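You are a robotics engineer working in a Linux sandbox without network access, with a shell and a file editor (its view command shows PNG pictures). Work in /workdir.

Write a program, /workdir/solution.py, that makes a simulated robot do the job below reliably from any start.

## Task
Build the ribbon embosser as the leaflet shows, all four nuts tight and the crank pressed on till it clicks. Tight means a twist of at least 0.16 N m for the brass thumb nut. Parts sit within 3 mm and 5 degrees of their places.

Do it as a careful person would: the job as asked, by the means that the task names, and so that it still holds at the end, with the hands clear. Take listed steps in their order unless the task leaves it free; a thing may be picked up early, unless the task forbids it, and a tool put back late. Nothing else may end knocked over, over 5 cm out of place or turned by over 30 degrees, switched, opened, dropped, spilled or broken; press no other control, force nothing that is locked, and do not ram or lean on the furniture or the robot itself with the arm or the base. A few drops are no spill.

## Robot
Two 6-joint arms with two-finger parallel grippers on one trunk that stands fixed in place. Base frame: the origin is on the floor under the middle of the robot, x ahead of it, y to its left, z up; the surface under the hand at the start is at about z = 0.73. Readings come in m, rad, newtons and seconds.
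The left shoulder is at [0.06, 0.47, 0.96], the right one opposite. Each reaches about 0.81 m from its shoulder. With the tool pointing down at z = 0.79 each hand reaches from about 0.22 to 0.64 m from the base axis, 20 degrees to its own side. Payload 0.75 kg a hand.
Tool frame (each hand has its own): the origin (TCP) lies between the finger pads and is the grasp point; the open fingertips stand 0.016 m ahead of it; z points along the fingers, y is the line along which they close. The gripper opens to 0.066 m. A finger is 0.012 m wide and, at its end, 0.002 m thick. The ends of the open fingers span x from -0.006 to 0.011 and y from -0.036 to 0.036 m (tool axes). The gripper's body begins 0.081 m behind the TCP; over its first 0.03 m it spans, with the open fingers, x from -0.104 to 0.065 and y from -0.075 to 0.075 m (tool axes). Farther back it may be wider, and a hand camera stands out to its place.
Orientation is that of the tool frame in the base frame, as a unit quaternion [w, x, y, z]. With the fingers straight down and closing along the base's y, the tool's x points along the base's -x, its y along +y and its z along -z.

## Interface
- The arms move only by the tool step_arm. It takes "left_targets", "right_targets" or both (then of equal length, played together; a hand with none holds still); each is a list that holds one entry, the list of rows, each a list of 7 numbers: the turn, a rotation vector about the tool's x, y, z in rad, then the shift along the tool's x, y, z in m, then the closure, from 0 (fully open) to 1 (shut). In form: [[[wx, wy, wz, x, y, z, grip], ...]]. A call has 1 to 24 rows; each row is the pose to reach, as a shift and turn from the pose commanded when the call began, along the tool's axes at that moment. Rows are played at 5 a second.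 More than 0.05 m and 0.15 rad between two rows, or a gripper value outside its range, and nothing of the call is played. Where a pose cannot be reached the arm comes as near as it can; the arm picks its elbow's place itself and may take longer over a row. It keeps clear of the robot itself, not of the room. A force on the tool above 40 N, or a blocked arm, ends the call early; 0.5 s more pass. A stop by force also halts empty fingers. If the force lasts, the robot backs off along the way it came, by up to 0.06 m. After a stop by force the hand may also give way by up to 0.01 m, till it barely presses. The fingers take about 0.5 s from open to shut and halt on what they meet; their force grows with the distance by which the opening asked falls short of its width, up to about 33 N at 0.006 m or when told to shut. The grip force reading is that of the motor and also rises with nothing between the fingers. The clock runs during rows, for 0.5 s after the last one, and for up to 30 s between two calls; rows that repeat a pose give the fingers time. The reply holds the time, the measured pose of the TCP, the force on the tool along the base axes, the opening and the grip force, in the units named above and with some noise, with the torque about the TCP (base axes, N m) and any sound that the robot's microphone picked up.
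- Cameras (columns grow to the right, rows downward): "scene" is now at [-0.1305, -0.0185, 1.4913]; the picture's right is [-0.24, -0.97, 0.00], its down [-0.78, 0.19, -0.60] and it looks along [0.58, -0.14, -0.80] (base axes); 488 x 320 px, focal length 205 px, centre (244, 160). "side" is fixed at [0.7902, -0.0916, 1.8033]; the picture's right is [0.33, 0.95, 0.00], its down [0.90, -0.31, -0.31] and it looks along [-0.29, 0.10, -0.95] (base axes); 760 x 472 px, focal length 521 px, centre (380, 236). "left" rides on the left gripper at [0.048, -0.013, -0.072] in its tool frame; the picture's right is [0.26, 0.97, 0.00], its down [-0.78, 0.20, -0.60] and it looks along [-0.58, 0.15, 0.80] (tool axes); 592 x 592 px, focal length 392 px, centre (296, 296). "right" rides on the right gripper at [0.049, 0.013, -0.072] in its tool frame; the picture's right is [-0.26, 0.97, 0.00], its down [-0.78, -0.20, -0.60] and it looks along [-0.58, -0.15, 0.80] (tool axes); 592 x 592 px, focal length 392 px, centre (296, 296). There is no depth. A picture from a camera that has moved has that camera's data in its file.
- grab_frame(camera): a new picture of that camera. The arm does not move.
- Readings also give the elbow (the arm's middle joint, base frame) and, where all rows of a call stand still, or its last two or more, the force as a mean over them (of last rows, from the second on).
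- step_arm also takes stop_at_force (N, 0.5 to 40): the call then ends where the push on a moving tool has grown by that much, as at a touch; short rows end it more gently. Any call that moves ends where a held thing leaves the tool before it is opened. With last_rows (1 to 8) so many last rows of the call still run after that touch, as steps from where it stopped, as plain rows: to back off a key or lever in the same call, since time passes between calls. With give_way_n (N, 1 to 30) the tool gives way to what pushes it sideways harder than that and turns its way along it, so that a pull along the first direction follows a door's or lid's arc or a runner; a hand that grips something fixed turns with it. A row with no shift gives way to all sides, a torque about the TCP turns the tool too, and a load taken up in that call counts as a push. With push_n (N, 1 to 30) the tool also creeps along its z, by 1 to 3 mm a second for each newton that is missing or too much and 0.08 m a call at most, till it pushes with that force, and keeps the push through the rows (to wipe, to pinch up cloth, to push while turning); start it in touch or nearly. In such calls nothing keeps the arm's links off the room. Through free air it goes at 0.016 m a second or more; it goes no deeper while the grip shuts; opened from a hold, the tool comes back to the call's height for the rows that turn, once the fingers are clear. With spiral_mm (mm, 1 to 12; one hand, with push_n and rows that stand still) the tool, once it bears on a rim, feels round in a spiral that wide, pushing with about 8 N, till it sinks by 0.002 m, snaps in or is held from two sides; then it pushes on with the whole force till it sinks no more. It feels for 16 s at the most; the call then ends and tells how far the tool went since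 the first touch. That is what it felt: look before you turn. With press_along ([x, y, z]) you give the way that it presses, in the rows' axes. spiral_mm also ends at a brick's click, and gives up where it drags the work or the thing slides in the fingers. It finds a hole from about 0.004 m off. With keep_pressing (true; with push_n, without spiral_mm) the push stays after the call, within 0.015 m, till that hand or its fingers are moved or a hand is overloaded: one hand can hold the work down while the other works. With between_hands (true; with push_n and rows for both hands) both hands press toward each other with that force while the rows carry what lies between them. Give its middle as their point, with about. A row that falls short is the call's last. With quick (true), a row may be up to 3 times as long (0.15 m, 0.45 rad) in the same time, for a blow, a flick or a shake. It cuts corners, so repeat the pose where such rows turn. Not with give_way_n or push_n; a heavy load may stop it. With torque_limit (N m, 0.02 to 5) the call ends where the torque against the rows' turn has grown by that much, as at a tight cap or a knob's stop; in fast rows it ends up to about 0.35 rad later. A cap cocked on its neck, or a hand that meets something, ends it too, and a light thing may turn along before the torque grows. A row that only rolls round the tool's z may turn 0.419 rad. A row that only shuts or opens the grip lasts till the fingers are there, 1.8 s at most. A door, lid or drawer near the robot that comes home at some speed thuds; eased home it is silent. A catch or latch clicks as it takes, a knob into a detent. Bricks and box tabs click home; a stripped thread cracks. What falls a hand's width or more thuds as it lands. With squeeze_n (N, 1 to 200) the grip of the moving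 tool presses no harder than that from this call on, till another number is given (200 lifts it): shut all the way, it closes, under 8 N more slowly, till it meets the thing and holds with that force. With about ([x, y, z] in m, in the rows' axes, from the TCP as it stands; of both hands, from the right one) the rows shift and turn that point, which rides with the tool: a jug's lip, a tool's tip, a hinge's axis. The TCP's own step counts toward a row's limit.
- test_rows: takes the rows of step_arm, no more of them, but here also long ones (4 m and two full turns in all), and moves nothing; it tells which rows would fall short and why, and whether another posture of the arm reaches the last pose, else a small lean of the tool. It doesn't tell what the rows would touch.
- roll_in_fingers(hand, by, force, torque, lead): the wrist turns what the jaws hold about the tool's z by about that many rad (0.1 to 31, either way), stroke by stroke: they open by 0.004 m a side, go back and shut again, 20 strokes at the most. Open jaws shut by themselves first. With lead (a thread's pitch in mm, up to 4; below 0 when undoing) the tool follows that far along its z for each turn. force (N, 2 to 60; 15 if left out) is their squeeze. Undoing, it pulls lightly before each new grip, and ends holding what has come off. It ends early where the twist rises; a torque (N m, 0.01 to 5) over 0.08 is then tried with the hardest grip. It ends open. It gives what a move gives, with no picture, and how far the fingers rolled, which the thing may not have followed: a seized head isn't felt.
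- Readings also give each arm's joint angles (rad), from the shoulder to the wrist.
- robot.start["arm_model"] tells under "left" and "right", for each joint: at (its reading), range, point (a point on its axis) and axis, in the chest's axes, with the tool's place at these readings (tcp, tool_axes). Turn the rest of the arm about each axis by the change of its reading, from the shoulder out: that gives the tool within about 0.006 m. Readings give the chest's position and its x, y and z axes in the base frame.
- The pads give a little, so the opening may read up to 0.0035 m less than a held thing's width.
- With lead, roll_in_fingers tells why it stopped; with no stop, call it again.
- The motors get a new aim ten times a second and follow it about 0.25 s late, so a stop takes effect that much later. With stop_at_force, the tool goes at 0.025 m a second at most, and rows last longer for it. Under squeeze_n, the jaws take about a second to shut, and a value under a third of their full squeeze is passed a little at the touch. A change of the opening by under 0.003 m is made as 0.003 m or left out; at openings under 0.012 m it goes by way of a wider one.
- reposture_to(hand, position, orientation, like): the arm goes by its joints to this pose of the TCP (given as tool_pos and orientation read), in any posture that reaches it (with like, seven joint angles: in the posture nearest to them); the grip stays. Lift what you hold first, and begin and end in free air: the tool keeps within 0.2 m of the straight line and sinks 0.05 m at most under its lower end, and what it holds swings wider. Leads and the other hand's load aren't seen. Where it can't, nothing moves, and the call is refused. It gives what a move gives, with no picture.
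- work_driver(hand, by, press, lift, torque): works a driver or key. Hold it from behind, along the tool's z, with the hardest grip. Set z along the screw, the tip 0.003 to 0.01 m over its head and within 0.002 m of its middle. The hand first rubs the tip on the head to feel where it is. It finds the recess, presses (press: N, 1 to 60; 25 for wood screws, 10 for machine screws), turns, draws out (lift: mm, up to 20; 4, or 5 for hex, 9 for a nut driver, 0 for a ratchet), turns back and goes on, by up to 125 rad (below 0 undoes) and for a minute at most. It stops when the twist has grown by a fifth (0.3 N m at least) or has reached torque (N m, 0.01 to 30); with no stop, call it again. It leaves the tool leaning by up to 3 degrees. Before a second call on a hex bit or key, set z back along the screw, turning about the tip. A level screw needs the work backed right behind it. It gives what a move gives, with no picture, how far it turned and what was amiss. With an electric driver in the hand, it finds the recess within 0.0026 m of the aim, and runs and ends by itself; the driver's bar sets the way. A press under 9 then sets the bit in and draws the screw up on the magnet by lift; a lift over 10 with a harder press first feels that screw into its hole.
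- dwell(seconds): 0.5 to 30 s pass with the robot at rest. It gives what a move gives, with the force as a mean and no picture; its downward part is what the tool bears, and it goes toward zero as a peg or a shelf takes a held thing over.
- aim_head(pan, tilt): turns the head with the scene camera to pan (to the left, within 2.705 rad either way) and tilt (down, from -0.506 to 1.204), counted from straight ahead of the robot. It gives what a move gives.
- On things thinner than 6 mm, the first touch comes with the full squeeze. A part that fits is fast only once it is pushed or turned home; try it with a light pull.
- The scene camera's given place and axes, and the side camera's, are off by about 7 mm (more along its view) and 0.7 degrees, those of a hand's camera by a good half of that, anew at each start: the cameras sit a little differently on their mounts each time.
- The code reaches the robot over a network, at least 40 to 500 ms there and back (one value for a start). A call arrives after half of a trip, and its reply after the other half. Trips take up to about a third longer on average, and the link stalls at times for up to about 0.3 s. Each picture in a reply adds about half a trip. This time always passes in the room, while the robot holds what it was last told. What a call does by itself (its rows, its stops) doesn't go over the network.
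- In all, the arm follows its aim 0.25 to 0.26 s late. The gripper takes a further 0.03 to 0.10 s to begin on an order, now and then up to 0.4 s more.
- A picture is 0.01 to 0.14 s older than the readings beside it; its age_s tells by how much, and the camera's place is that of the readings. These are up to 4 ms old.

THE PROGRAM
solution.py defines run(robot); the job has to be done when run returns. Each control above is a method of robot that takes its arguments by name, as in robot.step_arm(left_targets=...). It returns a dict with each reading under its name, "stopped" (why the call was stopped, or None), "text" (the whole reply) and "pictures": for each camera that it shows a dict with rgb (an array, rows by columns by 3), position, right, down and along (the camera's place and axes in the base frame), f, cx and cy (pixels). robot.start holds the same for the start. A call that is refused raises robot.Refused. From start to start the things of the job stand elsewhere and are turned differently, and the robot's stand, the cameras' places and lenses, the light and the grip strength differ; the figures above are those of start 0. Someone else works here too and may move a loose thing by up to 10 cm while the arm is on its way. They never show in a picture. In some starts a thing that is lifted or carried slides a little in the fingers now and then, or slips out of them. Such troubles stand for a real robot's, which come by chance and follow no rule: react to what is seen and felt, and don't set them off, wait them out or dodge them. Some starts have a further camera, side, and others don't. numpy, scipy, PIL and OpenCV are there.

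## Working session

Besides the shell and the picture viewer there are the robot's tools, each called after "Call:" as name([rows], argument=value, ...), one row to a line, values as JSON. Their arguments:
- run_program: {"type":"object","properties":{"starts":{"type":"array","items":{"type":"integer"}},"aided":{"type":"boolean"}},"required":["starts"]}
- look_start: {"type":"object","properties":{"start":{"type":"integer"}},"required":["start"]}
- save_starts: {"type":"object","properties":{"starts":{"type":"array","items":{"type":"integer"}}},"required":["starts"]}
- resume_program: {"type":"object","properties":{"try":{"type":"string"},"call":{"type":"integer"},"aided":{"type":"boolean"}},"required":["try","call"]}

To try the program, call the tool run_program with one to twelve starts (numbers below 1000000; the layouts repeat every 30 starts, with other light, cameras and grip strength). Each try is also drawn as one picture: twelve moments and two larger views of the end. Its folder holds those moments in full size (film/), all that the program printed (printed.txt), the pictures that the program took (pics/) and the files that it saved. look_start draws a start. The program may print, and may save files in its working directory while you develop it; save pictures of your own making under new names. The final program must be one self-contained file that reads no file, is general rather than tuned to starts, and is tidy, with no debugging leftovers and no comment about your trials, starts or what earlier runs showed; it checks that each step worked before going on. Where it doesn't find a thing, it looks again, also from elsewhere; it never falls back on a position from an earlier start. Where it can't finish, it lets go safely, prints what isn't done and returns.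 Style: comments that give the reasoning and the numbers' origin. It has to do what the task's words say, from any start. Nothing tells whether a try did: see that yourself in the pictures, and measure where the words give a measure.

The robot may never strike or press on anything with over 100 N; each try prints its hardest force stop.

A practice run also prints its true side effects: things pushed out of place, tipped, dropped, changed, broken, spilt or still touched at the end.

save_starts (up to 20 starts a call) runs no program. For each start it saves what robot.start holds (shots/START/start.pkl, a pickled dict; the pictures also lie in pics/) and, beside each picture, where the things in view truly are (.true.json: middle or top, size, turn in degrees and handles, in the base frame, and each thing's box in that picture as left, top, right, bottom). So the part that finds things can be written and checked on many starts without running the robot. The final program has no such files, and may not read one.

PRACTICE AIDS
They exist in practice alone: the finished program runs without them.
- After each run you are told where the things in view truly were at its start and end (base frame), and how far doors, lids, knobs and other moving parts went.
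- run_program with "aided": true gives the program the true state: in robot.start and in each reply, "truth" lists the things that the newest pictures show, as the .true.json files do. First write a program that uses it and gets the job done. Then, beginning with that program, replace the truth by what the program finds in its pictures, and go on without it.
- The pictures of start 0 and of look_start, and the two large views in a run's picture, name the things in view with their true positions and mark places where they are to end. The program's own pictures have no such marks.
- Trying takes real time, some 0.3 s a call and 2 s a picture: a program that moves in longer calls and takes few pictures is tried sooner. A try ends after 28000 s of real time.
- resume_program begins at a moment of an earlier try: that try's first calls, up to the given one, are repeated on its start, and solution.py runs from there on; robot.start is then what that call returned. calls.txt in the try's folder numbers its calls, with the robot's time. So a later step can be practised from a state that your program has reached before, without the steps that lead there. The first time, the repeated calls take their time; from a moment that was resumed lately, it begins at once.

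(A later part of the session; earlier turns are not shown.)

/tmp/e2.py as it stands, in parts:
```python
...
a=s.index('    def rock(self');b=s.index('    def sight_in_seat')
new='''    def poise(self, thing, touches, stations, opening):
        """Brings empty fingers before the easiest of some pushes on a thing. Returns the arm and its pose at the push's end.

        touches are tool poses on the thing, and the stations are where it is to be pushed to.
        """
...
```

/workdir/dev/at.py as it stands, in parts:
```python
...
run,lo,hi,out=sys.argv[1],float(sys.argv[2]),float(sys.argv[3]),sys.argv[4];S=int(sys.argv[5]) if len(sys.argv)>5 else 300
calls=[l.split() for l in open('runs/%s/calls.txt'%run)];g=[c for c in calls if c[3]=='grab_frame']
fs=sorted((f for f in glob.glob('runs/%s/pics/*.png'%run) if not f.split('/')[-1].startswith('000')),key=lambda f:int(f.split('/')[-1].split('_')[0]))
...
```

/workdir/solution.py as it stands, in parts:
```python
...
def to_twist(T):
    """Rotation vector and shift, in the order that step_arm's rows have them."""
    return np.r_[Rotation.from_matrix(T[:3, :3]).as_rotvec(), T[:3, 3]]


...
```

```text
truly, at the end (base frame, m): white lower bearing middle [0.508, -0.037, 0.772], turned -89.0 degrees; black middle bearing middle [0.508, -0.161, 0.796], turned 89.0 degrees; blue upper bearing middle [0.508, -0.161, 0.826], turned -91.0 degrees; red buffer spring middle [0.509, -0.037, 0.837], turned -68.0 degrees; bridge bar middle [0.509, -0.16, 0.853], turned 90.0 degrees; feed table middle [0.462, -0.099, 0.776], turned 90.0 degrees; white lower bearing middle [0.508, -0.161, 0.772], turned -90.0 degrees; black middle bearing middle [0.509, -0.036, 0.796], turned 90.0 degrees; blue upper bearing middle [0.509, -0.036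, 0.826], turned -90.0 degrees; red buffer spring middle [0.507, -0.161, 0.837], turned 39.0 degrees; bridge bar middle [0.509, -0.036, 0.853], turned 90.0 degrees; feed table middle [0.554, -0.099, 0.776], turned -90.0 degrees; black plain roller middle [0.509, -0.099, 0.778], turned 0.0 degrees; brass pattern roller middle [0.508, -0.109, 0.812], turned -1.0 degrees; brass thumb nut middle [0.532, -0.037, 0.865], turned 50.0 degrees; brass thumb nut middle [0.484, -0.161, 0.865], turned -63.0 degrees
 299 s, left white bearing: done
 361 s, right white bearing: done
 410 s, black roller: the black plain roller is no longer where it was
 498 s, black roller: done
 539 s, left black bearing: the left black bearing sticks on its way in
 656 s, left black bearing: done
 742 s, right black bearing: done
 832 s, brass roller: done
 866 s, left blue bearing: done
 948 s, right blue bearing: done
1005 s, left spring: done
1099 s, right spring: done
1182 s, left bridge bar: done
1220 s, right bridge bar: done
1502 s, far left nut: done
1769 s, near left nut: done
2024 s, far right nut: done
2285 s, near right nut: done
2327 s, far feed table: done
2415 s, near feed table: done
2518 s, crank: done
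The embosser is built.

start 489: the program ran to its end; ended at 2514 s after 1099 calls; force stops 0; side effects: none; picture: runs/053_start489/film.png
truly, at the start (base frame, m): white lower bearing middle [0.347, 0.017, 0.746], turned 55.0 degrees; black middle bearing middle [0.314, 0.112, 0.756], turned -72.0 degrees; blue upper bearing middle [0.373, 0.114, 0.752], turned -84.0 degrees; red buffer spring middle [0.261, 0.231, 0.749], turned -51.0 degrees; bridge bar middle [0.312, -0.095, 0.744], turned -90.0 degrees; feed table middle [0.565, -0.12, 0.764], turned 95.0 degrees; white lower bearing middle [0.508, 0.283, 0.742], turned 142.0 degrees; black middle bearing middle [0.367, 0.297, 0.744], turned -11.0 degrees; blue upper bearing middle [0.358, -0.221, 0.752], turned 32.0 degrees; red buffer spring middle [0.41, -0.211, 0.749], turned 32.0 degrees; bridge bar middle [0.272, 0.013, 0.744], turned 170.0 degrees; feed table middle [0.54, -0.439, 0.748], turned 172.0 degrees; black plain roller middle [0.451, 0.162, 0.756], turned 0.0 degrees; brass pattern roller middle [0.536, 0.151, 0.756], turned 0.0 degrees; brass thumb nut middle [0.306, -0.317, 0.745], turned 72.0 degrees; brass thumb nut middle [0.261, -0.337, 0.745], turned -111.0 degrees
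truly, at the end (base frame, m): white lower bearing middle [0.457, 0.013, 0.772], turned 91.0 degrees; black middle bearing middle [0.457, 0.013, 0.796], turned 91.0 degrees; blue upper bearing middle [0.457, 0.013, 0.826], turned -89.0 degrees; red buffer spring middle [0.457, 0.013, 0.837], turned 126.0 degrees; bridge bar middle [0.458, -0.111, 0.853], turned 91.0 degrees; feed table middle [0.503, -0.049, 0.776], turned 91.0 degrees; white lower bearing middle [0.458, -0.111, 0.772], turned -90.0 degrees; black middle bearing middle [0.458, -0.112, 0.796], turned 90.0 degrees; blue upper bearing middle [0.458, -0.111, 0.826], turned 90.0 degrees; red buffer spring middle [0.457, -0.112, 0.837], turned 113.0 degrees; bridge bar middle [0.457, 0.012, 0.853], turned -89.0 degrees; feed table middle [0.411, -0.05, 0.776], turned -89.0 degrees; black plain roller middle [0.458, -0.049, 0.778], turned 0.0 degrees; brass pattern roller middle [0.457, -0.059, 0.812], turned 0.0 degrees; brass thumb nut middle [0.482, -0.111, 0.865], turned 163.0 degrees; brass thumb nut middle [0.432, 0.012, 0.865], turned 65.0 degrees
 321 s, left white bearing: done
 328 s, right white bearing: the white lower bearing is no longer where it was
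 503 s, right white bearing: done
 554 s, black roller: done
 622 s, left black bearing: done
 707 s, right black bearing: done
 774 s, brass roller: done
 814 s, left blue bearing: done
 868 s, right blue bearing: done
 939 s, left spring: done
 997 s, right spring: done
1057 s, left bridge bar: done
1108 s, right bridge bar: done
1395 s, far left nut: done
1669 s, near left nut: done
1932 s, far right nut: done
2209 s, near right nut: done
2260 s, far feed table: done
2286 s, near feed table: the right arm: stopped in row 6 (right hand): the held thing left the tool; the commanded pose is now the measured one
2425 s, near feed table: done
2505 s, crank: done
The embosser is built.

start 491: the program ran to its end; ended at 2366 s after 1102 calls; force stops 0; side effects: none; picture: runs/053_start491/film.png
truly, at the start (base frame, m): white lower bearing middle [0.45, 0.152, 0.746], turned -131.0 degrees; black middle bearing middle [0.337, 0.162, 0.756], turned 84.0 degrees; blue upper bearing middle [0.369, 0.208, 0.752], turned -13.0 degrees; red buffer spring middle [0.316, -0.007, 0.749], turned 115.0 degrees; bridge bar middle [0.322, -0.11, 0.744], turned -176.0 degrees; feed table middle [0.605, -0.316, 0.764], turned -134.0 degrees; white lower bearing middle [0.397, -0.031, 0.746], turned 76.0 degrees; black middle bearing middle [0.302, 0.037, 0.756], turned 16.0 degrees; blue upper bearing middle [0.296, 0.233, 0.747], turned -1.0 degrees; red buffer spring middle [0.364, 0.046, 0.749], turned -46.0 degrees; bridge bar middle [0.313, -0.22, 0.744], turned 25.0 degrees; feed table middle [0.583, -0.411, 0.764], turned 96.0 degrees; black plain roller middle [0.501, 0.112, 0.756], turned 0.0 degrees; brass pattern roller middle [0.586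, 0.101, 0.756], turned 0.0 degrees; brass thumb nut middle [0.508, -0.434, 0.736], turned 47.0 degrees; brass thumb nut middle [0.534, -0.239, 0.745], turned 110.0 degrees
truly, at the end (base frame, m): white lower bearing middle [0.509, -0.161, 0.772], turned 90.0 degrees; black middle bearing middle [0.508, -0.161, 0.796], turned -90.0 degrees; blue upper bearing middle [0.508, -0.037, 0.826], turned 91.0 degrees; red buffer spring middle [0.508, -0.037, 0.838], turned -21.0 degrees; bridge bar middle [0.508, -0.036, 0.853], turned 91.0 degrees; feed table middle [0.462, -0.1, 0.776], turned -89.0 degrees; white lower bearing middle [0.508, -0.038, 0.772], turned 91.0 degrees; black middle bearing middle [0.508, -0.037, 0.796], turned -89.0 degrees; blue upper bearing middle [0.508, -0.161, 0.826], turned 90.0 degrees; red buffer spring middle [0.508, -0.161, 0.837], turned -156.0 degrees; bridge bar middle [0.509, -0.16, 0.853], turned 91.0 degrees; feed table middle [0.554, -0.099, 0.776], turned 91.0 degrees; black plain roller middle [0.508, -0.099, 0.778], turned 0.0 degrees; brass pattern roller middle [0.508, -0.109, 0.812], turned 180.0 degrees; brass thumb nut middle [0.485, -0.162, 0.865], turned 72.0 degrees; brass thumb nut middle [0.531, -0.037, 0.865], turned 88.0 degrees
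 252 s, left white bearing: done
 339 s, right white bearing: done
 425 s, black roller: done
 472 s, left black bearing: done
 564 s, right black bearing: done
 656 s, brass roller: done
 708 s, left blue bearing: done
 785 s, right blue bearing: done
 860 s, left spring: done
 921 s, right spring: done
 970 s, left bridge bar: done
1004 s, right bridge bar: done
1338 s, far left nut: done
1601 s, near left nut: done
1852 s, far right nut: done
2175 s, near right nut: done
2219 s, far feed table: done
2275 s, near feed table: done
2357 s, crank: done
The embosser is built.

start 492: the program ran to its end; ended at 2792 s after 1219 calls; force stops 0; side effects: none; picture: runs/053_start492/film.png
truly, at the start (base frame, m): white lower bearing middle [0.41, 0.05, 0.746], turned 38.0 degrees; black middle bearing middle [0.505, 0.065, 0.756], turned -105.0 degrees; blue upper bearing middle [0.38, -0.098, 0.752], turned -94.0 degrees; red buffer spring middle [0.35, 0.001, 0.749], turned 35.0 degrees; bridge bar middle [0.415, -0.355, 0.744], turned -111.0 degrees; feed table middle [0.642, -0.493, 0.755], turned -175.0 degrees; white lower bearing middle [0.484, 0.202, 0.746], turned -120.0 degrees; black middle bearing middle [0.422, -0.021, 0.756], turned -34.0 degrees; blue upper bearing middle [0.406, 0.13, 0.752], turned 116.0 degrees; red buffer spring middle [0.35, -0.172, 0.749], turned 171.0 degrees; bridge bar middle [0.37, -0.213, 0.744], turned 97.0 degrees; feed table middle [0.636, -0.316, 0.764], turned -177.0 degrees; black plain roller middle [0.551, 0.112, 0.756], turned 0.0 degrees; brass pattern roller middle [0.636, 0.101, 0.756], turned 0.0 degrees; brass thumb nut middle [0.497, -0.262, 0.745], turned 89.0 degrees; brass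 thumb nut middle [0.451, -0.071, 0.745], turned 43.0 degrees
truly, at the end (base frame, m): white lower bearing middle [0.559, -0.162, 0.772], turned 90.0 degrees; black middle bearing middle [0.558, -0.162, 0.796], turned 89.0 degrees; blue upper bearing middle [0.558, -0.037, 0.826], turned -90.0 degrees; red buffer spring middle [0.558, -0.162, 0.838], turned -107.0 degrees; bridge bar middle [0.559, -0.038, 0.853], turned 92.0 degrees; feed table middle [0.512, -0.1, 0.776], turned -90.0 degrees; white lower bearing middle [0.558, -0.038, 0.772], turned -90.0 degrees; black middle bearing middle [0.558, -0.037, 0.796], turned -90.0 degrees; blue upper bearing middle [0.558, -0.161, 0.826], turned 89.0 degrees; red buffer spring middle [0.558, -0.037, 0.837], turned 31.0 degrees; bridge bar middle [0.559, -0.161, 0.853], turned -90.0 degrees; feed table middle [0.604, -0.1, 0.776], turned -90.0 degrees; black plain roller middle [0.558, -0.1, 0.778], turned 180.0 degrees; brass pattern roller middle [0.558, -0.109, 0.812], turned 179.0 degrees; brass thumb nut middle [0.582, -0.162, 0.865], turned 81.0 degrees; brass thumb nut middle [0.534, -0.162, 0.865], turned 50.0 degrees
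 301 s, left white bearing: done
 385 s, right white bearing: the right white bearing sticks on its way in
 506 s, right white bearing: done
 601 s, black roller: done
 664 s, left black bearing: done
 770 s, right black bearing: done
 892 s, brass roller: done
 930 s, left blue bearing: done
 965 s, right blue bearing: done
1047 s, left spring: done
1119 s, right spring: done
1178 s, left bridge bar: done
1232 s, right bridge bar: done
1611 s, far left nut: done
1958 s, near left nut: done
2263 s, far right nut: done
2558 s, near right nut: done
2628 s, far feed table: done
2693 s, near feed table: done
2782 s, crank: done
The embosser is built.

start 495: the program ran to its end; ended at 4383 s after 1551 calls; force stops 0; side effects: none; picture: runs/053_start495/film.png
truly, at the start (base frame, m): white lower bearing middle [0.433, 0.286, 0.741], turned -62.0 degrees; black middle bearing middle [0.31, 0.189, 0.756], turned 46.0 degrees; blue upper bearing middle [0.394, 0.158, 0.752], turned -85.0 degrees; red buffer spring middle [0.263, -0.113, 0.749], turned 172.0 degrees; bridge bar middle [0.443, -0.198, 0.744], turned -116.0 degrees; feed table middle [0.547, -0.205, 0.764], turned -90.0 degrees; white lower bearing middle [0.248, 0.053, 0.746], turned 96.0 degrees; black middle bearing middle [0.278, 0.262, 0.756], turned -161.0 degrees; blue upper bearing middle [0.348, 0.034, 0.752], turned -19.0 degrees; red buffer spring middle [0.331, -0.108, 0.749], turned -80.0 degrees; bridge bar middle [0.279, 0.128, 0.744], turned 119.0 degrees; feed table middle [0.622, -0.332, 0.764], turned -19.0 degrees; black plain roller middle [0.451, 0.162, 0.756], turned 0.0 degrees; brass pattern roller middle [0.536, 0.151, 0.756], turned 0.0 degrees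; brass thumb nut middle [0.452, -0.385, 0.736], turned 140.0 degrees; brass thumb nut middle [0.298, -0.189, 0.745], turned -83.0 degrees
truly, at the end (base frame, m): white lower bearing middle [0.457, -0.112, 0.772], turned 89.0 degrees; black middle bearing middle [0.456, -0.112, 0.796], turned 89.0 degrees; blue upper bearing middle [0.458, 0.013, 0.826], turned 90.0 degrees; red buffer spring middle [0.455, -0.112, 0.837], turned 168.0 degrees; bridge bar middle [0.455, -0.112, 0.853], turned 90.0 degrees; feed table middle [0.503, -0.05, 0.776], turned -90.0 degrees; white lower bearing middle [0.457, 0.013, 0.772], turned -90.0 degrees; black middle bearing middle [0.458, 0.013, 0.796], turned 90.0 degrees; blue upper bearing middle [0.456, -0.112, 0.826], turned -91.0 degrees; red buffer spring middle [0.457, 0.013, 0.837], turned 22.0 degrees; bridge bar middle [0.458, 0.011, 0.853], turned -90.0 degrees; feed table middle [0.411, -0.05, 0.776], turned 90.0 degrees; black plain roller middle [0.457, -0.05, 0.778], turned -1.0 degrees; brass pattern roller middle [0.456, -0.059, 0.812], turned -1.0 degrees; brass thumb nut middle [0.432, -0.112, 0.865], turned 145.0 degrees; brass thumb nut middle [0.48, -0.112, 0.865], turned -32.0 degrees
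 309 s, left white bearing: done
 401 s, right white bearing: done
 454 s, black roller: done
 501 s, left black bearing: done
 584 s, right black bearing: done
 644 s, brass roller: done
 690 s, left blue bearing: done
 741 s, right blue bearing: done
 861 s, left spring: done
 930 s, right spring: done
1040 s, left bridge bar: done
1092 s, right bridge bar: done
1386 s, far left nut: done
1658 s, near left nut: done
1914 s, far right nut: done
2226 s, near right nut: done
2288 s, far feed table: done
2358 s, near feed table: done
2463 s, crank: the crank isn't seen on its shaft
2769 s, crank: no crank is to be had
3126 s, crank: no crank is to be had
3429 s, crank: no crank is to be had
3756 s, crank: no crank is to be had
4080 s, crank: no crank is to be had
4370 s, crank: no crank is to be had
Stopped, for the crank can't be fitted. Not done: crank.

start 498: the program ran to its end; ended at 2565 s after 1230 calls; force stops 1, the hardest at 40 N; side effects: none; picture: runs/053_start498/film.png
truly, at the start (base frame, m): white lower bearing middle [0.327, 0.246, 0.746], turned -49.0 degrees; black middle bearing middle [0.395, -0.054, 0.756], turned 79.0 degrees; blue upper bearing middle [0.3, 0.088, 0.752], turned 2.0 degrees; red buffer spring middle [0.494, -0.19, 0.749], turned 16.0 degrees; bridge bar middle [0.405, -0.352, 0.744], turned 54.0 degrees; feed table middle [0.545, -0.363, 0.764], turned -152.0 degrees; white lower bearing middle [0.526, 0.277, 0.744], turned 47.0 degrees; black middle bearing middle [0.308, 0.03, 0.756], turned -170.0 degrees; blue upper bearing middle [0.38, 0.149, 0.752], turned -35.0 degrees; red buffer spring middle [0.398, 0.234, 0.749], turned -132.0 degrees; bridge bar middle [0.383, -0.151, 0.744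], turned -157.0 degrees; feed table middle [0.66, -0.335, 0.764], turned 38.0 degrees; black plain roller middle [0.501, 0.162, 0.756], turned 0.0 degrees; brass pattern roller middle [0.586, 0.151, 0.756], turned 0.0 degrees; brass thumb nut middle [0.387, 0.033, 0.745], turned 9.0 degrees; brass thumb nut middle [0.31, -0.252, 0.745], turned -117.0 degrees
truly, at the end (base frame, m): white lower bearing middle [0.506, 0.013, 0.772], turned 91.0 degrees; black middle bearing middle [0.506, 0.013, 0.796], turned 91.0 degrees; blue upper bearing middle [0.506, 0.013, 0.826], turned -89.0 degrees; red buffer spring middle [0.507, -0.112, 0.838], turned -112.0 degrees; bridge bar middle [0.509, -0.111, 0.853], turned -89.0 degrees; feed table middle [0.553, -0.05, 0.776], turned -89.0 degrees; white lower bearing middle [0.508, -0.112, 0.772], turned 90.0 degrees; black middle bearing middle [0.507, -0.112, 0.796], turned -90.0 degrees; blue upper bearing middle [0.507, -0.112, 0.826], turned -90.0 degrees; red buffer spring middle [0.506, 0.013, 0.838], turned 69.0 degrees; bridge bar middle [0.507, 0.011, 0.853], turned 91.0 degrees; feed table middle [0.461, -0.05, 0.776], turned 91.0 degrees; black plain roller middle [0.507, -0.05, 0.778], turned 1.0 degrees; brass pattern roller middle [0.507, -0.059, 0.812], turned -180.0 degrees; brass thumb nut middle [0.53, 0.013, 0.865], turned 82.0 degrees; brass thumb nut middle [0.532, -0.111, 0.865], turned 6.0 degrees
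 242 s, left white bearing: the left white bearing sticks on its way in
 350 s, left white bearing: done
 491 s, right white bearing: the right arm: stopped in row 7 (right hand): the force on the tool passed its limit at 40 N (the readings are from after the stop); the commanded pose is now the measured one
 609 s, right white bearing: done
 657 s, black roller: done
 697 s, left black bearing: done
 749 s, right black bearing: done
 845 s, brass roller: done
 886 s, left blue bearing: done
 928 s, right blue bearing: done
 998 s, left spring: done
1068 s, right spring: done
1090 s, left bridge bar: the right arm: stopped in row 7 (right hand): the held thing left the tool; the commanded pose is now the measured one
1189 s, left bridge bar: done
1232 s, right bridge bar: done
1555 s, far left nut: done
1838 s, near left nut: done
2087 s, far right nut: done
2357 s, near right nut: done
2401 s, far feed table: done
2463 s, near feed table: done
2556 s, crank: done
The embosser is built.

start 499: the program ran to its end; ended at 2541 s after 1148 calls; force stops 0; side effects: none; picture: runs/053_start499/film.png
truly, at the start (base frame, m): white lower bearing middle [0.304, 0.348, 0.746], turned -26.0 degrees; black middle bearing middle [0.345, 0.294, 0.756], turned 157.0 degrees; blue upper bearing middle [0.339, -0.021, 0.752], turned 112.0 degrees; red buffer spring middle [0.378, 0.115, 0.749], turned 171.0 degrees; bridge bar middle [0.322, 0.039, 0.744], turned -70.0 degrees; feed table middle [0.61, -0.159, 0.764], turned -178.0 degrees; white lower bearing middle [0.369, 0.344, 0.746], turned 169.0 degrees; black middle bearing middle [0.361, 0.237, 0.756], turned -63.0 degrees; blue upper bearing middle [0.391, 0.065, 0.752], turned 80.0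 degrees; red buffer spring middle [0.34, -0.124, 0.749], turned 44.0 degrees; bridge bar middle [0.394, -0.072, 0.744], turned -179.0 degrees; feed table middle [0.634, -0.32, 0.755], turned 126.0 degrees; black plain roller middle [0.501, 0.262, 0.756], turned 0.0 degrees; brass pattern roller middle [0.586, 0.251, 0.756], turned 0.0 degrees; brass thumb nut middle [0.302, 0.132, 0.745], turned 156.0 degrees; brass thumb nut middle [0.442, -0.085, 0.745], turned 26.0 degrees
truly, at the end (base frame, m): white lower bearing middle [0.509, -0.013, 0.772], turned 90.0 degrees; black middle bearing middle [0.509, -0.013, 0.796], turned -90.0 degrees; blue upper bearing middle [0.509, -0.012, 0.826], turned 90.0 degrees; red buffer spring middle [0.508, 0.113, 0.837], turned -47.0 degrees; bridge bar middle [0.509, 0.111, 0.853], turned 91.0 degrees; feed table middle [0.555, 0.051, 0.776], turned -90.0 degrees; white lower bearing middle [0.508, 0.111, 0.772], turned -89.0 degrees; black middle bearing middle [0.508, 0.113, 0.796], turned 90.0 degrees; blue upper bearing middle [0.508, 0.113, 0.826], turned -90.0 degrees; red buffer spring middle [0.508, -0.012, 0.837], turned -147.0 degrees; bridge bar middle [0.51, -0.012, 0.853], turned 90.0 degrees; feed table middle [0.463, 0.05, 0.776], turned -89.0 degrees; black plain roller middle [0.508, 0.049, 0.778], turned 1.0 degrees; brass pattern roller middle [0.508, 0.041, 0.812], turned 0.0 degrees; brass thumb nut middle [0.532, 0.112, 0.865], turned 50.0 degrees; brass thumb nut middle [0.533, -0.012, 0.865], turned -47.0 degrees
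 282 s, left white bearing: done
 338 s, right white bearing: done
 390 s, black roller: done
 438 s, left black bearing: done
 496 s, right black bearing: done
 555 s, brass roller: done
 596 s, left blue bearing: the left blue bearing sticks on its way in
 698 s, left blue bearing: done
 740 s, right blue bearing: done
 807 s, left spring: done
 878 s, right spring: done
 928 s, left bridge bar: done
 944 s, right bridge bar: the bridge bar is no longer where it was
1042 s, right bridge bar: done
1306 s, far left nut: done
1638 s, near left nut: done
2011 s, far right nut: done
2312 s, near right nut: done
2373 s, far feed table: done
2437 s, near feed table: done
2532 s, crank: done
The embosser is built.

start 501: the program ran to its end; ended at 2362 s after 1049 calls; force stops 0; side effects: none; picture: runs/053_start501/film.png
truly, at the start (base frame, m): white lower bearing middle [0.311, 0.122, 0.746], turned -93.0 degrees; black middle bearing middle [0.398, 0.057, 0.756], turned -159.0 degrees; blue upper bearing middle [0.303, 0.012, 0.752], turned -29.0 degrees; red buffer spring middle [0.344, -0.045, 0.749], turned -15.0 degrees; bridge bar middle [0.381, -0.1, 0.744], turned -55.0 degrees; feed table middle [0.597, -0.142, 0.764], turned -90.0 degrees; white lower bearing middle [0.64, 0.274, 0.746], turned 60.0 degrees; black middle bearing middle [0.394, 0.346, 0.742], turned -118.0 degrees; blue upper bearing middle [0.352, 0.23, 0.752], turned 158.0 degrees; red buffer spring middle [0.385, -0.152, 0.749], turned 85.0 degrees; bridge bar middle [0.338, -0.28, 0.744], turned -163.0 degrees; feed table middle [0.612, -0.306, 0.764], turned 49.0 degrees; black plain roller middle [0.501, 0.212, 0.756], turned 0.0 degrees; brass pattern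 roller middle [0.586, 0.201, 0.756], turned 0.0 degrees; brass thumb nut middle [0.465, -0.118, 0.745], turned 144.0 degrees; brass thumb nut middle [0.433, -0.303, 0.745], turned 48.0 degrees
truly, at the end (base frame, m): white lower bearing middle [0.507, 0.062, 0.772], turned 90.0 degrees; black middle bearing middle [0.507, 0.062, 0.796], turned -90.0 degrees; blue upper bearing middle [0.507, -0.062, 0.826], turned -90.0 degrees; red buffer spring middle [0.507, 0.063, 0.837], turned 111.0 degrees; bridge bar middle [0.507, -0.061, 0.853], turned -89.0 degrees; feed table middle [0.461, 0.0, 0.776], turned -90.0 degrees; white lower bearing middle [0.507, -0.062, 0.772], turned 90.0 degrees; black middle bearing middle [0.507, -0.062, 0.796], turned 90.0 degrees; blue upper bearing middle [0.507, 0.062, 0.826], turned -90.0 degrees; bridge bar middle [0.506, 0.062, 0.853], turned -89.0 degrees; feed table middle [0.553, 0.0, 0.776], turned -90.0 degrees; black plain roller middle [0.506, 0.001, 0.778], turned 0.0 degrees; brass pattern roller middle [0.507, -0.01, 0.812], turned 0.0 degrees; brass thumb nut middle [0.531, 0.062, 0.865], turned 95.0 degrees; brass thumb nut middle [0.483, -0.062, 0.865], turned -6.0 degrees; brass thumb nut middle [0.483, 0.062, 0.865], turned -3.0 degrees
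 268 s, left white bearing: done
 366 s, right white bearing: done
 421 s, black roller: done
 488 s, left black bearing: done
 573 s, right black bearing: done
 634 s, brass roller: done
 681 s, left blue bearing: done
 726 s, right blue bearing: done
 802 s, left spring: done
 871 s, right spring: done
 963 s, left bridge bar: done
1011 s, right bridge bar: done
1281 s, far left nut: done
1549 s, near left nut: done
1813 s, far right nut: done
2071 s, near right nut: done
2172 s, far feed table: done
2268 s, near feed table: done
2352 s, crank: done
The embosser is built.

start 503: the program ran to its end; ended at 981 s after 464 calls; force stops 11, the hardest at 40 N; side effects: em die is still touched; picture: runs/053_start503/film.png
truly, at the start (base frame, m): white lower bearing middle [0.349, 0.318, 0.746], turned -83.0 degrees; black middle bearing middle [0.45, 0.039, 0.756], turned 64.0 degrees; blue upper bearing middle [0.433, -0.074, 0.752], turned -142.0 degrees; red buffer spring middle [0.48, 0.215, 0.749], turned -119.0 degrees; bridge bar middle [0.362, -0.206, 0.744], turned -172.0 degrees; feed table middle [0.647, -0.155, 0.764], turned -90.0 degrees; white lower bearing middle [0.478, 0.325, 0.744], turned 117.0 degrees; black middle bearing middle [0.414, 0.191, 0.756], turned -7.0 degrees; blue upper bearing middle [0.351, 0.212, 0.752], turned -167.0 degrees; red buffer spring middle [0.349, -0.056, 0.749], turned -42.0 degrees; bridge bar middle [0.453, -0.296, 0.744], turned 64.0 degrees; feed table middle [0.724, -0.269, 0.764], turned -177.0 degrees; black plain roller middle [0.551, 0.212, 0.756], turned 0.0 degrees; brass pattern roller middle [0.636, 0.201, 0.756], turned 0.0 degrees; brass thumb nut middle [0.522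, -0.145, 0.745], turned 81.0 degrees; brass thumb nut middle [0.559, -0.309, 0.745], turned 157.0 degrees
truly, at the end (base frame, m): white lower bearing middle [0.558, 0.061, 0.772], turned 90.0 degrees; black middle bearing middle [0.558, -0.063, 0.796], turned 90.0 degrees; blue upper bearing middle [0.433, -0.074, 0.752], turned -142.0 degrees; red buffer spring middle [0.48, 0.215, 0.749], turned -119.0 degrees; bridge bar middle [0.362, -0.206, 0.744], turned -172.0 degrees; feed table middle [0.647, -0.155, 0.764], turned -90.0 degrees; white lower bearing middle [0.558, -0.063, 0.772], turned -90.0 degrees; black middle bearing middle [0.558, 0.062, 0.796], turned 89.0 degrees; blue upper bearing middle [0.351, 0.212, 0.752], turned -167.0 degrees; bridge bar middle [0.453, -0.296, 0.744], turned 64.0 degrees; feed table middle [0.724, -0.269, 0.764], turned -177.0 degrees; black plain roller middle [0.558, -0.001, 0.778], turned 0.0 degrees; brass pattern roller middle [0.565, 0.041, 0.887], turned -21.0 degrees; brass thumb nut middle [0.522, -0.145, 0.745], turned 81.0 degrees; brass thumb nut middle [0.559, -0.309, 0.745], turned 157.0 degrees; embosser crank middle [0.553, -0.219, 0.75], turned 0.0 degrees
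 299 s, left white bearing: the left white bearing sticks on its way in
 444 s, left white bearing: done
 523 s, right white bearing: done
 566 s, black roller: done
 600 s, left black bearing: the left black bearing sticks on its way in
 694 s, left black bearing: done
 774 s, right black bearing: done
 846 s, brass roller: the brass roller isn't seen home
 889 s, brass roller: the left arm: stopped in row 12 (left hand): the force on the tool passed its limit at 40 N (the readings are from after the stop); the commanded pose is now the measured one
 950 s, brass roller: the left arm: stopped in row 6 (left hand): the force on the tool passed its limit at 40 N (the readings are from after the stop); the commanded pose is now the measured one
 953 s, brass roller: the left arm: stopped in row 4 (left hand): the force on the tool passed its limit at 40 N (the readings are from after the stop); the commanded pose is now the measured one
 956 s, brass roller: the left arm: stopped in row 3 (left hand): the force on the tool passed its limit at 40 N (the readings are from after the stop); the commanded pose is now the measured one
 959 s, brass roller: the left arm: stopped in row 5 (left hand): the force on the tool passed its limit at 40 N (the readings are from after the stop); the commanded pose is now the measured one
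 963 s, brass roller: the left arm: stopped in row 4 (left hand): the force on the tool passed its limit at 40 N (the readings are from after the stop); the commanded pose is now the measured one
 966 s, brass roller: the left arm: stopped in row 3 (left hand): the force on the tool passed its limit at 40 N (the readings are from after the stop); the commanded pose is now the measured one
 969 s, brass roller: the left arm: stopped in row 3 (left hand): the force on the tool passed its limit at 40 N (the readings are from after the stop); the commanded pose is now the measured one
Stopped, for the brass roller can't be fitted. Not done: brass roller, left blue bearing, right blue bearing, left spring, right spring, left bridge bar, right bridge bar, far left nut, near left nut, far right nut, near right nut, far feed table, near feed table, crank.
```

```bash
cd /workdir; export OMP_NUM_THREADS=1; cp solution.py /tmp/sol053.py; for d in runs/053_*; do echo $d $(stat -c %y $d/solution.py | cut -c12-19) $(stat -c %y $d/pics/000_left.png | cut -c12-19) $(stat -c %y $d/printed.txt | cut -c12-19); done; python3 dev/at.py 053_start503 775 990 /tmp/a.png 300; python3 dev/at.py 053_start495 2358 2560 /tmp/b.png 300; awk '$2>800' runs/053_start503/calls.txt | tr '\n' ';' | sed 's/ s / /g; s/step_arm/S/g; s/grab_frame/G/g'; cat src/n_crank.py
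```

```text
runs/053_start483 03:43:37 00:00:00 04:54:04
runs/053_start485 03:43:37 00:00:00 04:56:49
runs/053_start487 03:43:26 00:00:00 04:46:35
runs/053_start488 03:43:38 00:00:00 04:54:46
runs/053_start489 03:43:51 00:00:00 04:54:18
runs/053_start491 03:43:25 00:00:00 04:51:23
runs/053_start492 03:43:25 00:00:00 04:57:38
runs/053_start495 03:43:50 00:00:00 05:22:19
runs/053_start498 03:43:51 00:00:00 04:57:04
runs/053_start499 03:43:38 00:00:00 04:52:16
runs/053_start501 03:43:51 00:00:00 04:48:34
runs/053_start503 03:43:26 00:00:00 04:05:33
118 118
410 410
369 801.9 S;370 805.2 S;371 805.3 G;372 807.2 S;373 807.3 G;374 808.4 S;375 809.4 S;376 810.1 S;377 810.9 S;378 812.9 S;379 814.3 S;380 815.9 S;381 818.5 S;382 820.4 S;383 821.6 S;384 824.2 S;385 824.3 G;386 830.5 S;387 831.4 S;388 836.2 S;389 836.2 G;390 841.2 S;391 845.9 S;392 845.9 G;393 850.8 S;394 855.4 S;395 855.4 G;396 855.7 G;397 859.7 S;398 859.7 G;399 864.0 S;400 864.1 G;401 869.0 S;402 873.7 S;403 873.8 G;404 879.5 S;405 879.6 G;406 881.3 S;407 881.4 G;408 882.5 S;409 884.1 S;410 884.9 S;411 886.0 S;412 888.8 S;413 889.8 S;414 891.2 S;415 892.4 S;416 895.0 S;417 896.4 S;418 897.7 S;419 898.5 reposture_to;420 903.3 S;421 907.8 S;422 907.9 G;423 908.2 G;424 912.2 S;425 912.3 G;426 918.2 S;427 918.3 G;428 924.6 S;429 924.6 G;430 932.1 S;431 937.9 S;432 938.0 G;433 939.7 S;434 939.8 G;435 940.9 S;436 942.5 S;437 943.7 S;438 947.3 S;439 947.3 G;440 949.7 S;441 950.7 S;442 952.8 S;443 953.8 S;444 955.5 S;445 956.5 S;446 958.7 S;447 959.7 S;448 961.4 S;449 962.2 reposture_to;450 963.4 S;451 964.4 S;452 966.2 S;453 967.2 S;454 968.9 S;455 969.9 S;456 972.0 S;457 973.0 S;458 974.8 S;459 975.6 reposture_to;460 976.8 S;461 977.8 S;462 979.5 S;463 980.3 reposture_to;464 981.5 S;

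# ---------------------------------------------------------------- the crank
# As it lies it can only go on with its arm about level. Its bore is loose until the click, so if it
# were let go like that it would swing and work its way off. The click takes up to 25 N, more than a grip
# holds or the soft waist joint gives, so the gripper is used as a clamp.

HANDLE, BOSS = np.array([42, -22, 0]) * MM, np.array([0, -5.4, 0]) * MM     # on the crank; the boss is behind the hub
POST_EDGE = np.array([-31, -56, 0]) * MM        # where the inner finger's face, less its taper, meets the near right post


class Cranker(NutRunner):
    def wind_down(self, arm):
        """Takes the handle round to the bottom, letting it turn in a light grip."""
        tool, crank = arm.pose, arm.pose @ arm.held[1]
        axis, handle = self.frame[:3, 1], apply(crank, HANDLE)
        angle = np.arctan2(crank[:3, 0] @ self.frame[:3, 0], -crank[:3, 0] @ self.frame[:3, 2])
        relief, options = self.relief(), []
        for along in np.arange(-20 * DEG, abs(angle), 10 * DEG):        # how far the hand turns with it
            slip = along * np.sign(angle) - angle
            tools = np.array([turn(share * angle * axis, crank[:3, 3]) @ turn(share * slip * axis, handle) @ tool
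                              for share in np.linspace(0, 1, 16)[1:]])
            whole = np.r_[tools, approach(tools[-1])]
            if relief.clear(whole, finger_points(arm.width + GAPS[1]), 0).all():
                options.append((strain(arm.joints(whole)).max() + 0.8 * (1 + tools[-1, 2, 2]) - 0.2 * along, tools))
        cost, tools = min(options, key=lambda option: option[0], default=(np.inf, None))
        if not np.isfinite(cost):
            raise Trouble("the hand has no room to turn the crank down")
        arm.grip(0, squeeze=4)
        with contextlib.suppress(Trouble):      # a light grip can't draw it off again; the next look tells how it hangs
            arm.follow((arm.joints(tools), SLOW), free=False)
            arm.reach(pose(1.5 * MM * axis) @ tools[-1])
        arm.held = arm.held[0], inv(arm.pose) @ turn(angle * axis, crank[:3, 3]) @ crank

    def clamping_pose(self, arm, frame, boss):
        """The hand's pose for pinching the crank's boss and the near post together, and the width of that pinch.

        The closing line is slewed by 15 degrees, so that the outer finger reaches the hub's axis while
        the inner one stays short of the bearing. The fingers pass under the bar and over the feed table.
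        """
        slew, corner, options = turn(15 * DEG * Z), boss + [-2 * MM, 0, 1 * MM], []        # the fingertip's upper corner leads
        width = (POST_EDGE - corner) @ slew[:3, 1]
        for lean in np.arange(45, 66, 5) * DEG:
            tool = (frame @ pose(corner) @ slew @ turn(-lean * Y) @ DOWN @ turn(np.pi * Z)
                    @ pose(-TIP - [4.9 * MM, width / 2, 0]))
            options.append((strain(arm.joints(approach(tool))).max() + abs(lean - 55 * DEG), tool))
        cost, tool = min(options, key=lambda option: option[0])
        if not np.isfinite(cost):
            raise Trouble("the %s hand can't reach round the crank" % arm.side)
        return tool, width

    def nudge(self, thing, spot):
        """Pushes a crank that is too far out for the clamp along its shaft, till that spot on its boss is nearly home.

        The spot is just above the shaft's axis, so that the drooping hub is lifted rather than wedged.
        """
        outward = -self.frame[:3, 1]
        station = Station(spot @ turn(90 * DEG * X), 27 * MM * outward)
        arm, tool = self.poise(thing, TOUCHES, [station], 0)
        arm.follow((arm.line(pose(4 * MM * outward) @ tool), GENTLE), free=False)
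        bear_down(arm, tool, outward, (3, 6, 9), 3.5 * MM)
        arm.follow((arm.line(pose(station.way) @ tool), SLOW), free=False)

    def press_on(self, arm, thing, seat):
        """Squeezes the hanging crank onto its shaft till it clicks, the arm helping if need be."""
        inward = self.frame[:3, 1]
        for _ in range(4):
            if arm.clicked:
                break
            view = self.look_at(arm, thing.middle, 0.14, 45 * DEG, 20 * DEG)
            fit = self.sight_in_seat(arm, view, thing, seat, seat.depth)
            if fit.score < 0.4:
                raise Trouble("the crank isn't seen on its shaft")
            frame, thing.pose = self.frame_as_seen(arm, view, seat.pose[:3, 3]), self.frame @ fit.pose
            tool, width = self.clamping_pose(arm, frame, apply(fit.pose, BOSS))
            if width > FULL_OPENING - 5 * MM:
                self.nudge(thing, frame @ pose(seat.pose[:3, 3] + BOSS + 1 * MM * Z))
                continue
            self.travel(arm, arm.joints(tool @ pose(-APPROACH * Z)))
            arm.follow((arm.line(tool @ pose(-30 * MM * Z)), SLOW))
            arm.reach(tool)
            arm.grip(0)
            for force in (0, 5, 10):        # more, and the robot takes its arm for blocked
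                if not arm.clicked:
                    arm.press(arm.pose, force * inward)
            arm.press(arm.pose, 0 * inward)
            arm.grip(FULL_OPENING)
            arm.reach(tool)
            arm.draw_back()
        if not arm.clicked:
            raise Trouble("the crank doesn't click")
```

View /tmp/a.png

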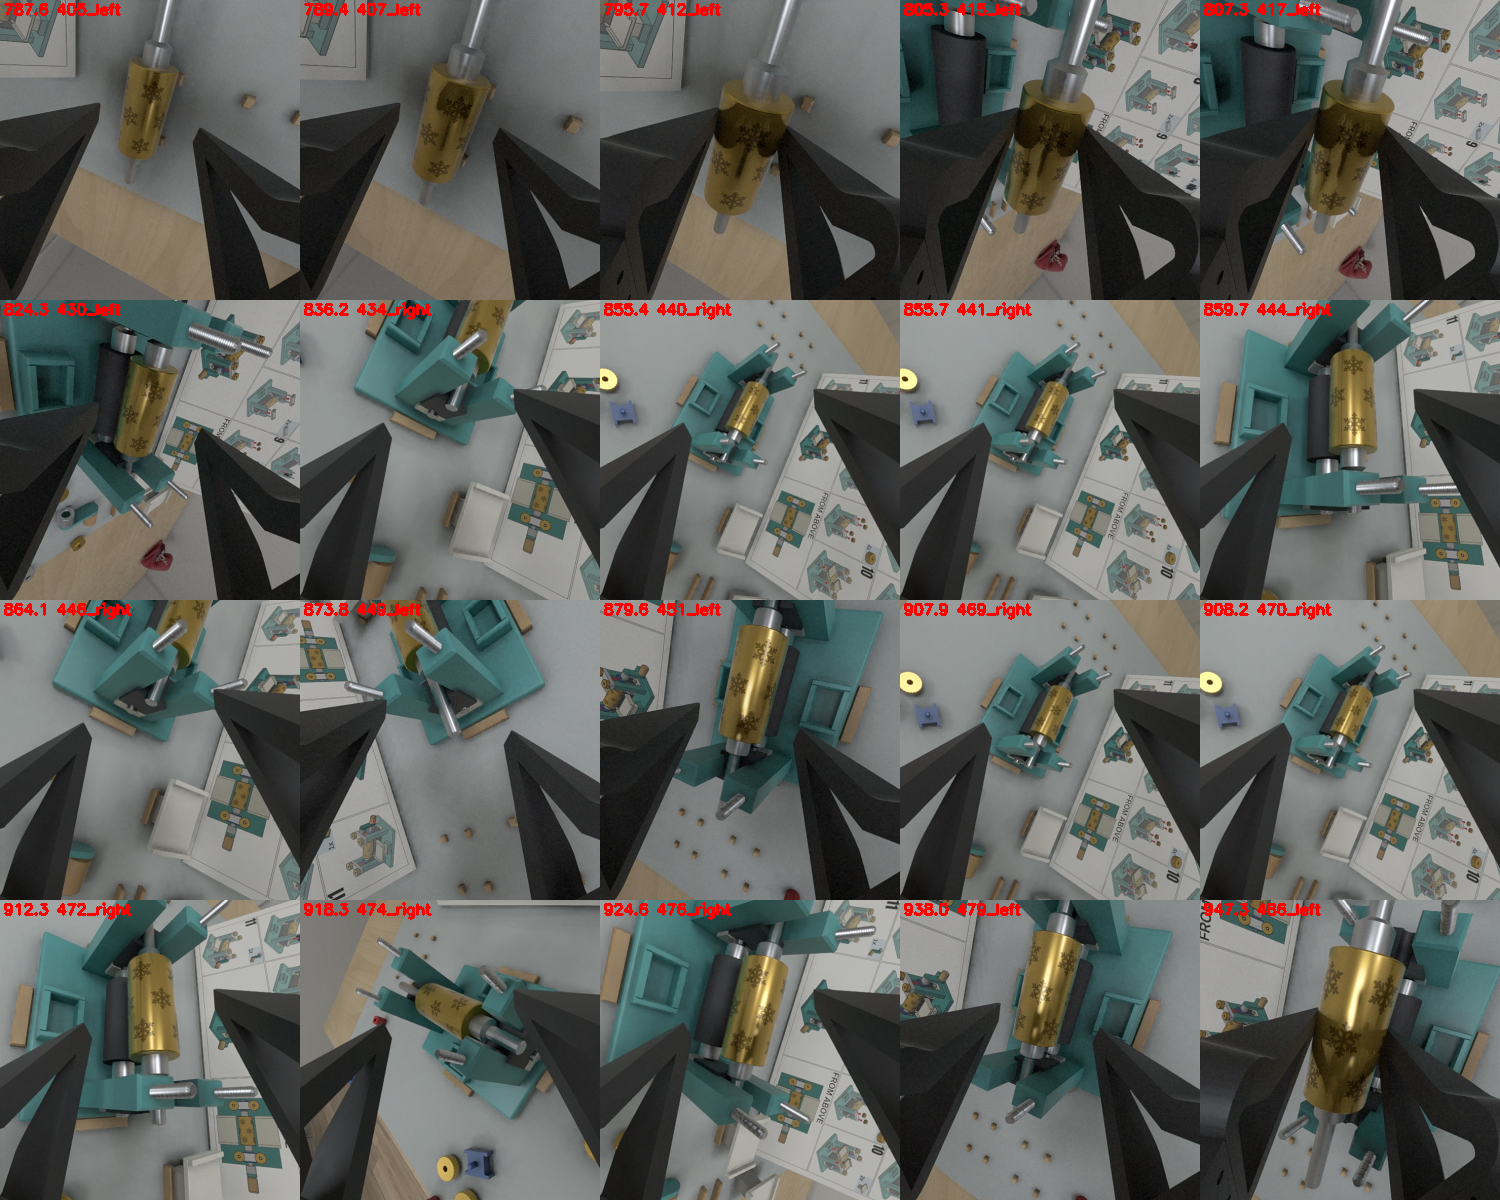

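View /tmp/b.png

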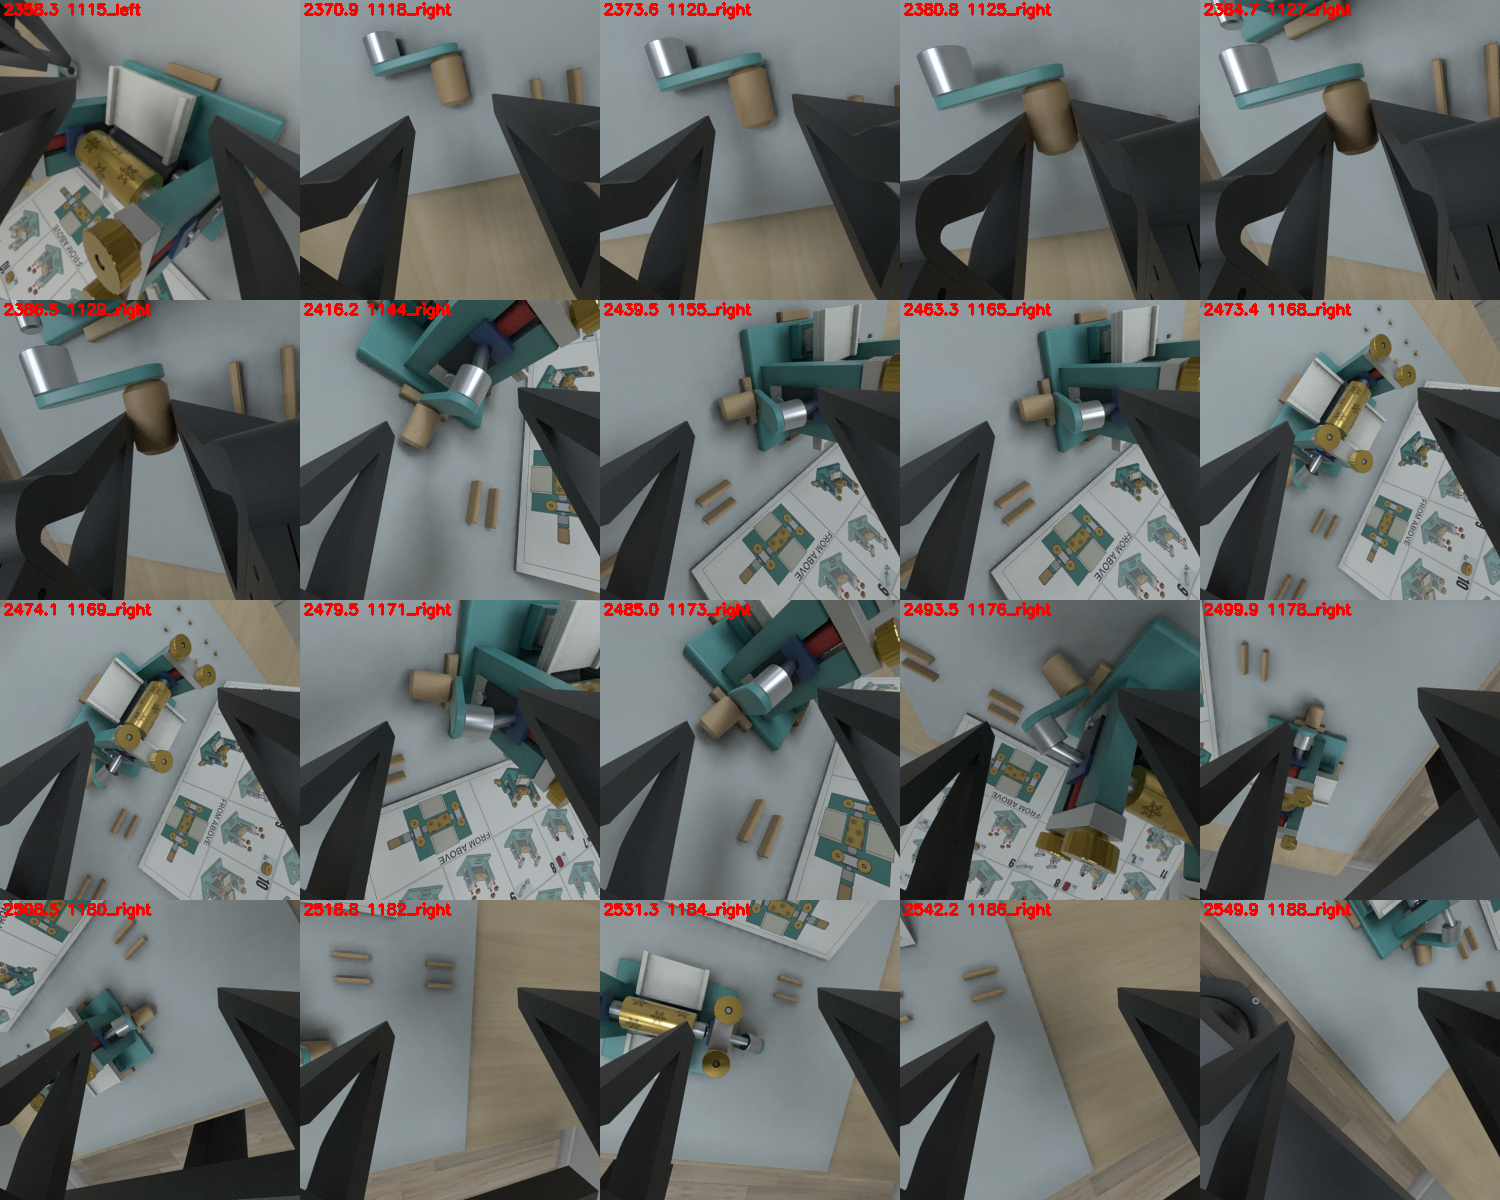

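```bash
cd /workdir; export OMP_NUM_THREADS=1; awk '$2>2386 && $2<2475' runs/053_start495/calls.txt | tr '\n' ';' | sed 's/ s / /g; s/step_arm/S/g; s/grab_frame/G/g'; echo; cat dev/replay.py; grep -n "def frame_as_seen" -A26 src/h_bench.py; python3 -c "
import cv2,numpy as np
r=lambda n,x,y:cv2.resize((255*(cv2.imread('runs/053_start495/pics/%d_right.png'%n)[y:y+250,x:x+250]/255)**.7).astype('uint8'),(500,500),interpolation=cv2.INTER_CUBIC)
cv2.imwrite('/tmp/a.png',np.vstack([np.hstack([r(1144,170,60),r(1155,210,90),r(1165,210,90)]),np.hstack([r(1171,200,80),r(1173,170,70),r(1176,220,80)])]))"
```

```text
1061 2386.2 S;1062 2386.5 G;1063 2388.1 S;1064 2389.1 S;1065 2390.2 S;1066 2391.2 S;1067 2393.1 S;1068 2394.7 S;1069 2396.9 S;1070 2398.2 S;1071 2402.2 S;1072 2404.0 S;1073 2405.8 S;1074 2407.3 S;1075 2410.1 S;1076 2415.9 S;1077 2416.2 G;1078 2422.0 S;1079 2423.0 S;1080 2425.8 S;1081 2427.6 S;1082 2429.2 S;1083 2430.9 S;1084 2432.5 S;1085 2434.1 S;1086 2439.2 S;1087 2439.5 G;1088 2445.9 S;1089 2446.9 S;1090 2449.8 S;1091 2451.4 S;1092 2453.0 S;1093 2454.7 S;1094 2456.3 S;1095 2457.9 S;1096 2463.0 S;1097 2463.3 G;1098 2468.7 S;1099 2473.1 S;1100 2473.4 G;1101 2474.1 G;
# replays calibration + survey of a clean run from its pictures
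import sys;sys.path.insert(0,'/workdir/dev')
from util import *
globals().update(load('z'))
from PIL import Image
def pics(run):
    out=[]
    for f in glob.glob('/workdir/runs/%s/pics/*.json'%run):
        n,s=os.path.basename(f)[:-5].split('_');out.append((int(n),s,f))
    return sorted(out)
def pic(f): return dict(json.load(open(f)),rgb=np.array(Image.open(f[:-4]+'png').convert('RGB')))
class R:
    def __init__(s,run,layout):
        s.start=pickle.load(open('/workdir/shots/%d/start.pkl'%layout,'rb'));s.p=[p for p in pics(run) if p[0]>0];s.n=0
    def aim_head(s,**k): pass
    def grab_frame(s,camera):
        k=[i for i,p in enumerate(s.p) if p[1]==camera][0];p=s.p.pop(k);s.n=p[0];return dict(pictures={camera:pic(p[2])})
def start(run,layout):
    r=R(run,layout);b=Builder(r)
    Arm.reposture=lambda s,q:None
    def grip(s,o,**k): s.opening=o;s.width=min(o,0.0659)
    Arm.grip=grip
    Bench.look_at=lambda s,arm,*a,**k: arm.look()
    b.get_ready();return r,b
if __name__=='__main__':
    r,b=start(sys.argv[1],int(sys.argv[2]));print(r.n,b.frame[:3,3]*1e3,to_twist(b.frame)[:3]/DEG,*(a.errors[:6]/DEG for a in b.arms))
    while r.p[0][0]<=int(sys.argv[3]):
        b.take_in(b.arms[r.p[0][1]=='right'].look())
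    b.take_stock()
    for t in b.things: print(t.kind.name,(t.middle*1e3).round(),(apply(inv(b.frame),t.middle)*1e3).round(1),round(t.votes),'tilt %.1f'%(np.arccos(abs(t.pose[2,2]))/DEG))
    pickle.dump((b.frame,[(KINDS.index(t.kind),t.pose) for t in b.things],[(a.errors,a.mount) for a in b.arms]),open('/tmp/rep.pkl','wb'))
160:    def frame_as_seen(self, arm, view, place):
161-        """The frame's pose as a picture has it, which takes out what error the calibration leaves near that place."""
162-        middle = pose(place)
163-        prior = spread(self.frame @ middle, np.array([1.5, 1.5, 0.6]) * MM, 0.1 * DEG)
164-        fit = find(view, Solid.joined([(FRAME, inv(middle))]), self.frame @ middle, prior, self.in_the_way(arm), slack=3)
165-        seen = fit.score > 0.3 and fit.count > 100
166-        self.frame_in_doubt |= not seen or apart(fit.pose, self.frame @ middle)[0] > 2.5 * MM
167-        return fit.pose @ inv(middle) if seen else self.frame
168-
169-    def sight_frame(self, arm, view, shift=2.5 * MM, angle=0.6 * DEG, guesses=None):
170-        """Notes the frame's pose in a picture, for calibrating. False if it isn't made out."""
171-        guesses = [self.frame] if guesses is None else guesses
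172-        prior = spread(self.frame, shift, angle)
173-        if len(guesses) > 1:
174-            guesses = sorted(guesses, key=lambda T: -scan(view, FRAME, T, prior, slack=8, draws=4000)[0])[:3]
175-        fit = max((find(view, FRAME, T, prior, self.in_the_way(arm), worth=200) for T in guesses), key=lambda fit: fit.score)
176-        if fit.score < 0.4 or fit.count < 120:
177-            return False
178-        # Beside the fit's own error, encoder steps and play put the hand 0.5 mm and 0.12 degrees off.
179-        hand = inv(fit.pose) @ arm.pose
180-        carry = np.block([[hand[:3, :3], np.zeros((3, 3))], [np.cross(hand[:3, 3], hand[:3, :3].T).T, hand[:3, :3]]])
181-        noise = np.linalg.inv(fit.information) + (carry * np.repeat([0.12 * DEG, 0.5 * MM], 3) ** 2) @ carry.T
182-        self.sightings.append((arm, view.q, inv(view.camera) @ fit.pose, np.linalg.inv(np.linalg.cholesky(noise))))
183-        return True
184-
185-    def calibrate(self):
186-        """Fits the arms' errors and the frame's pose to all sightings of the frame.
```

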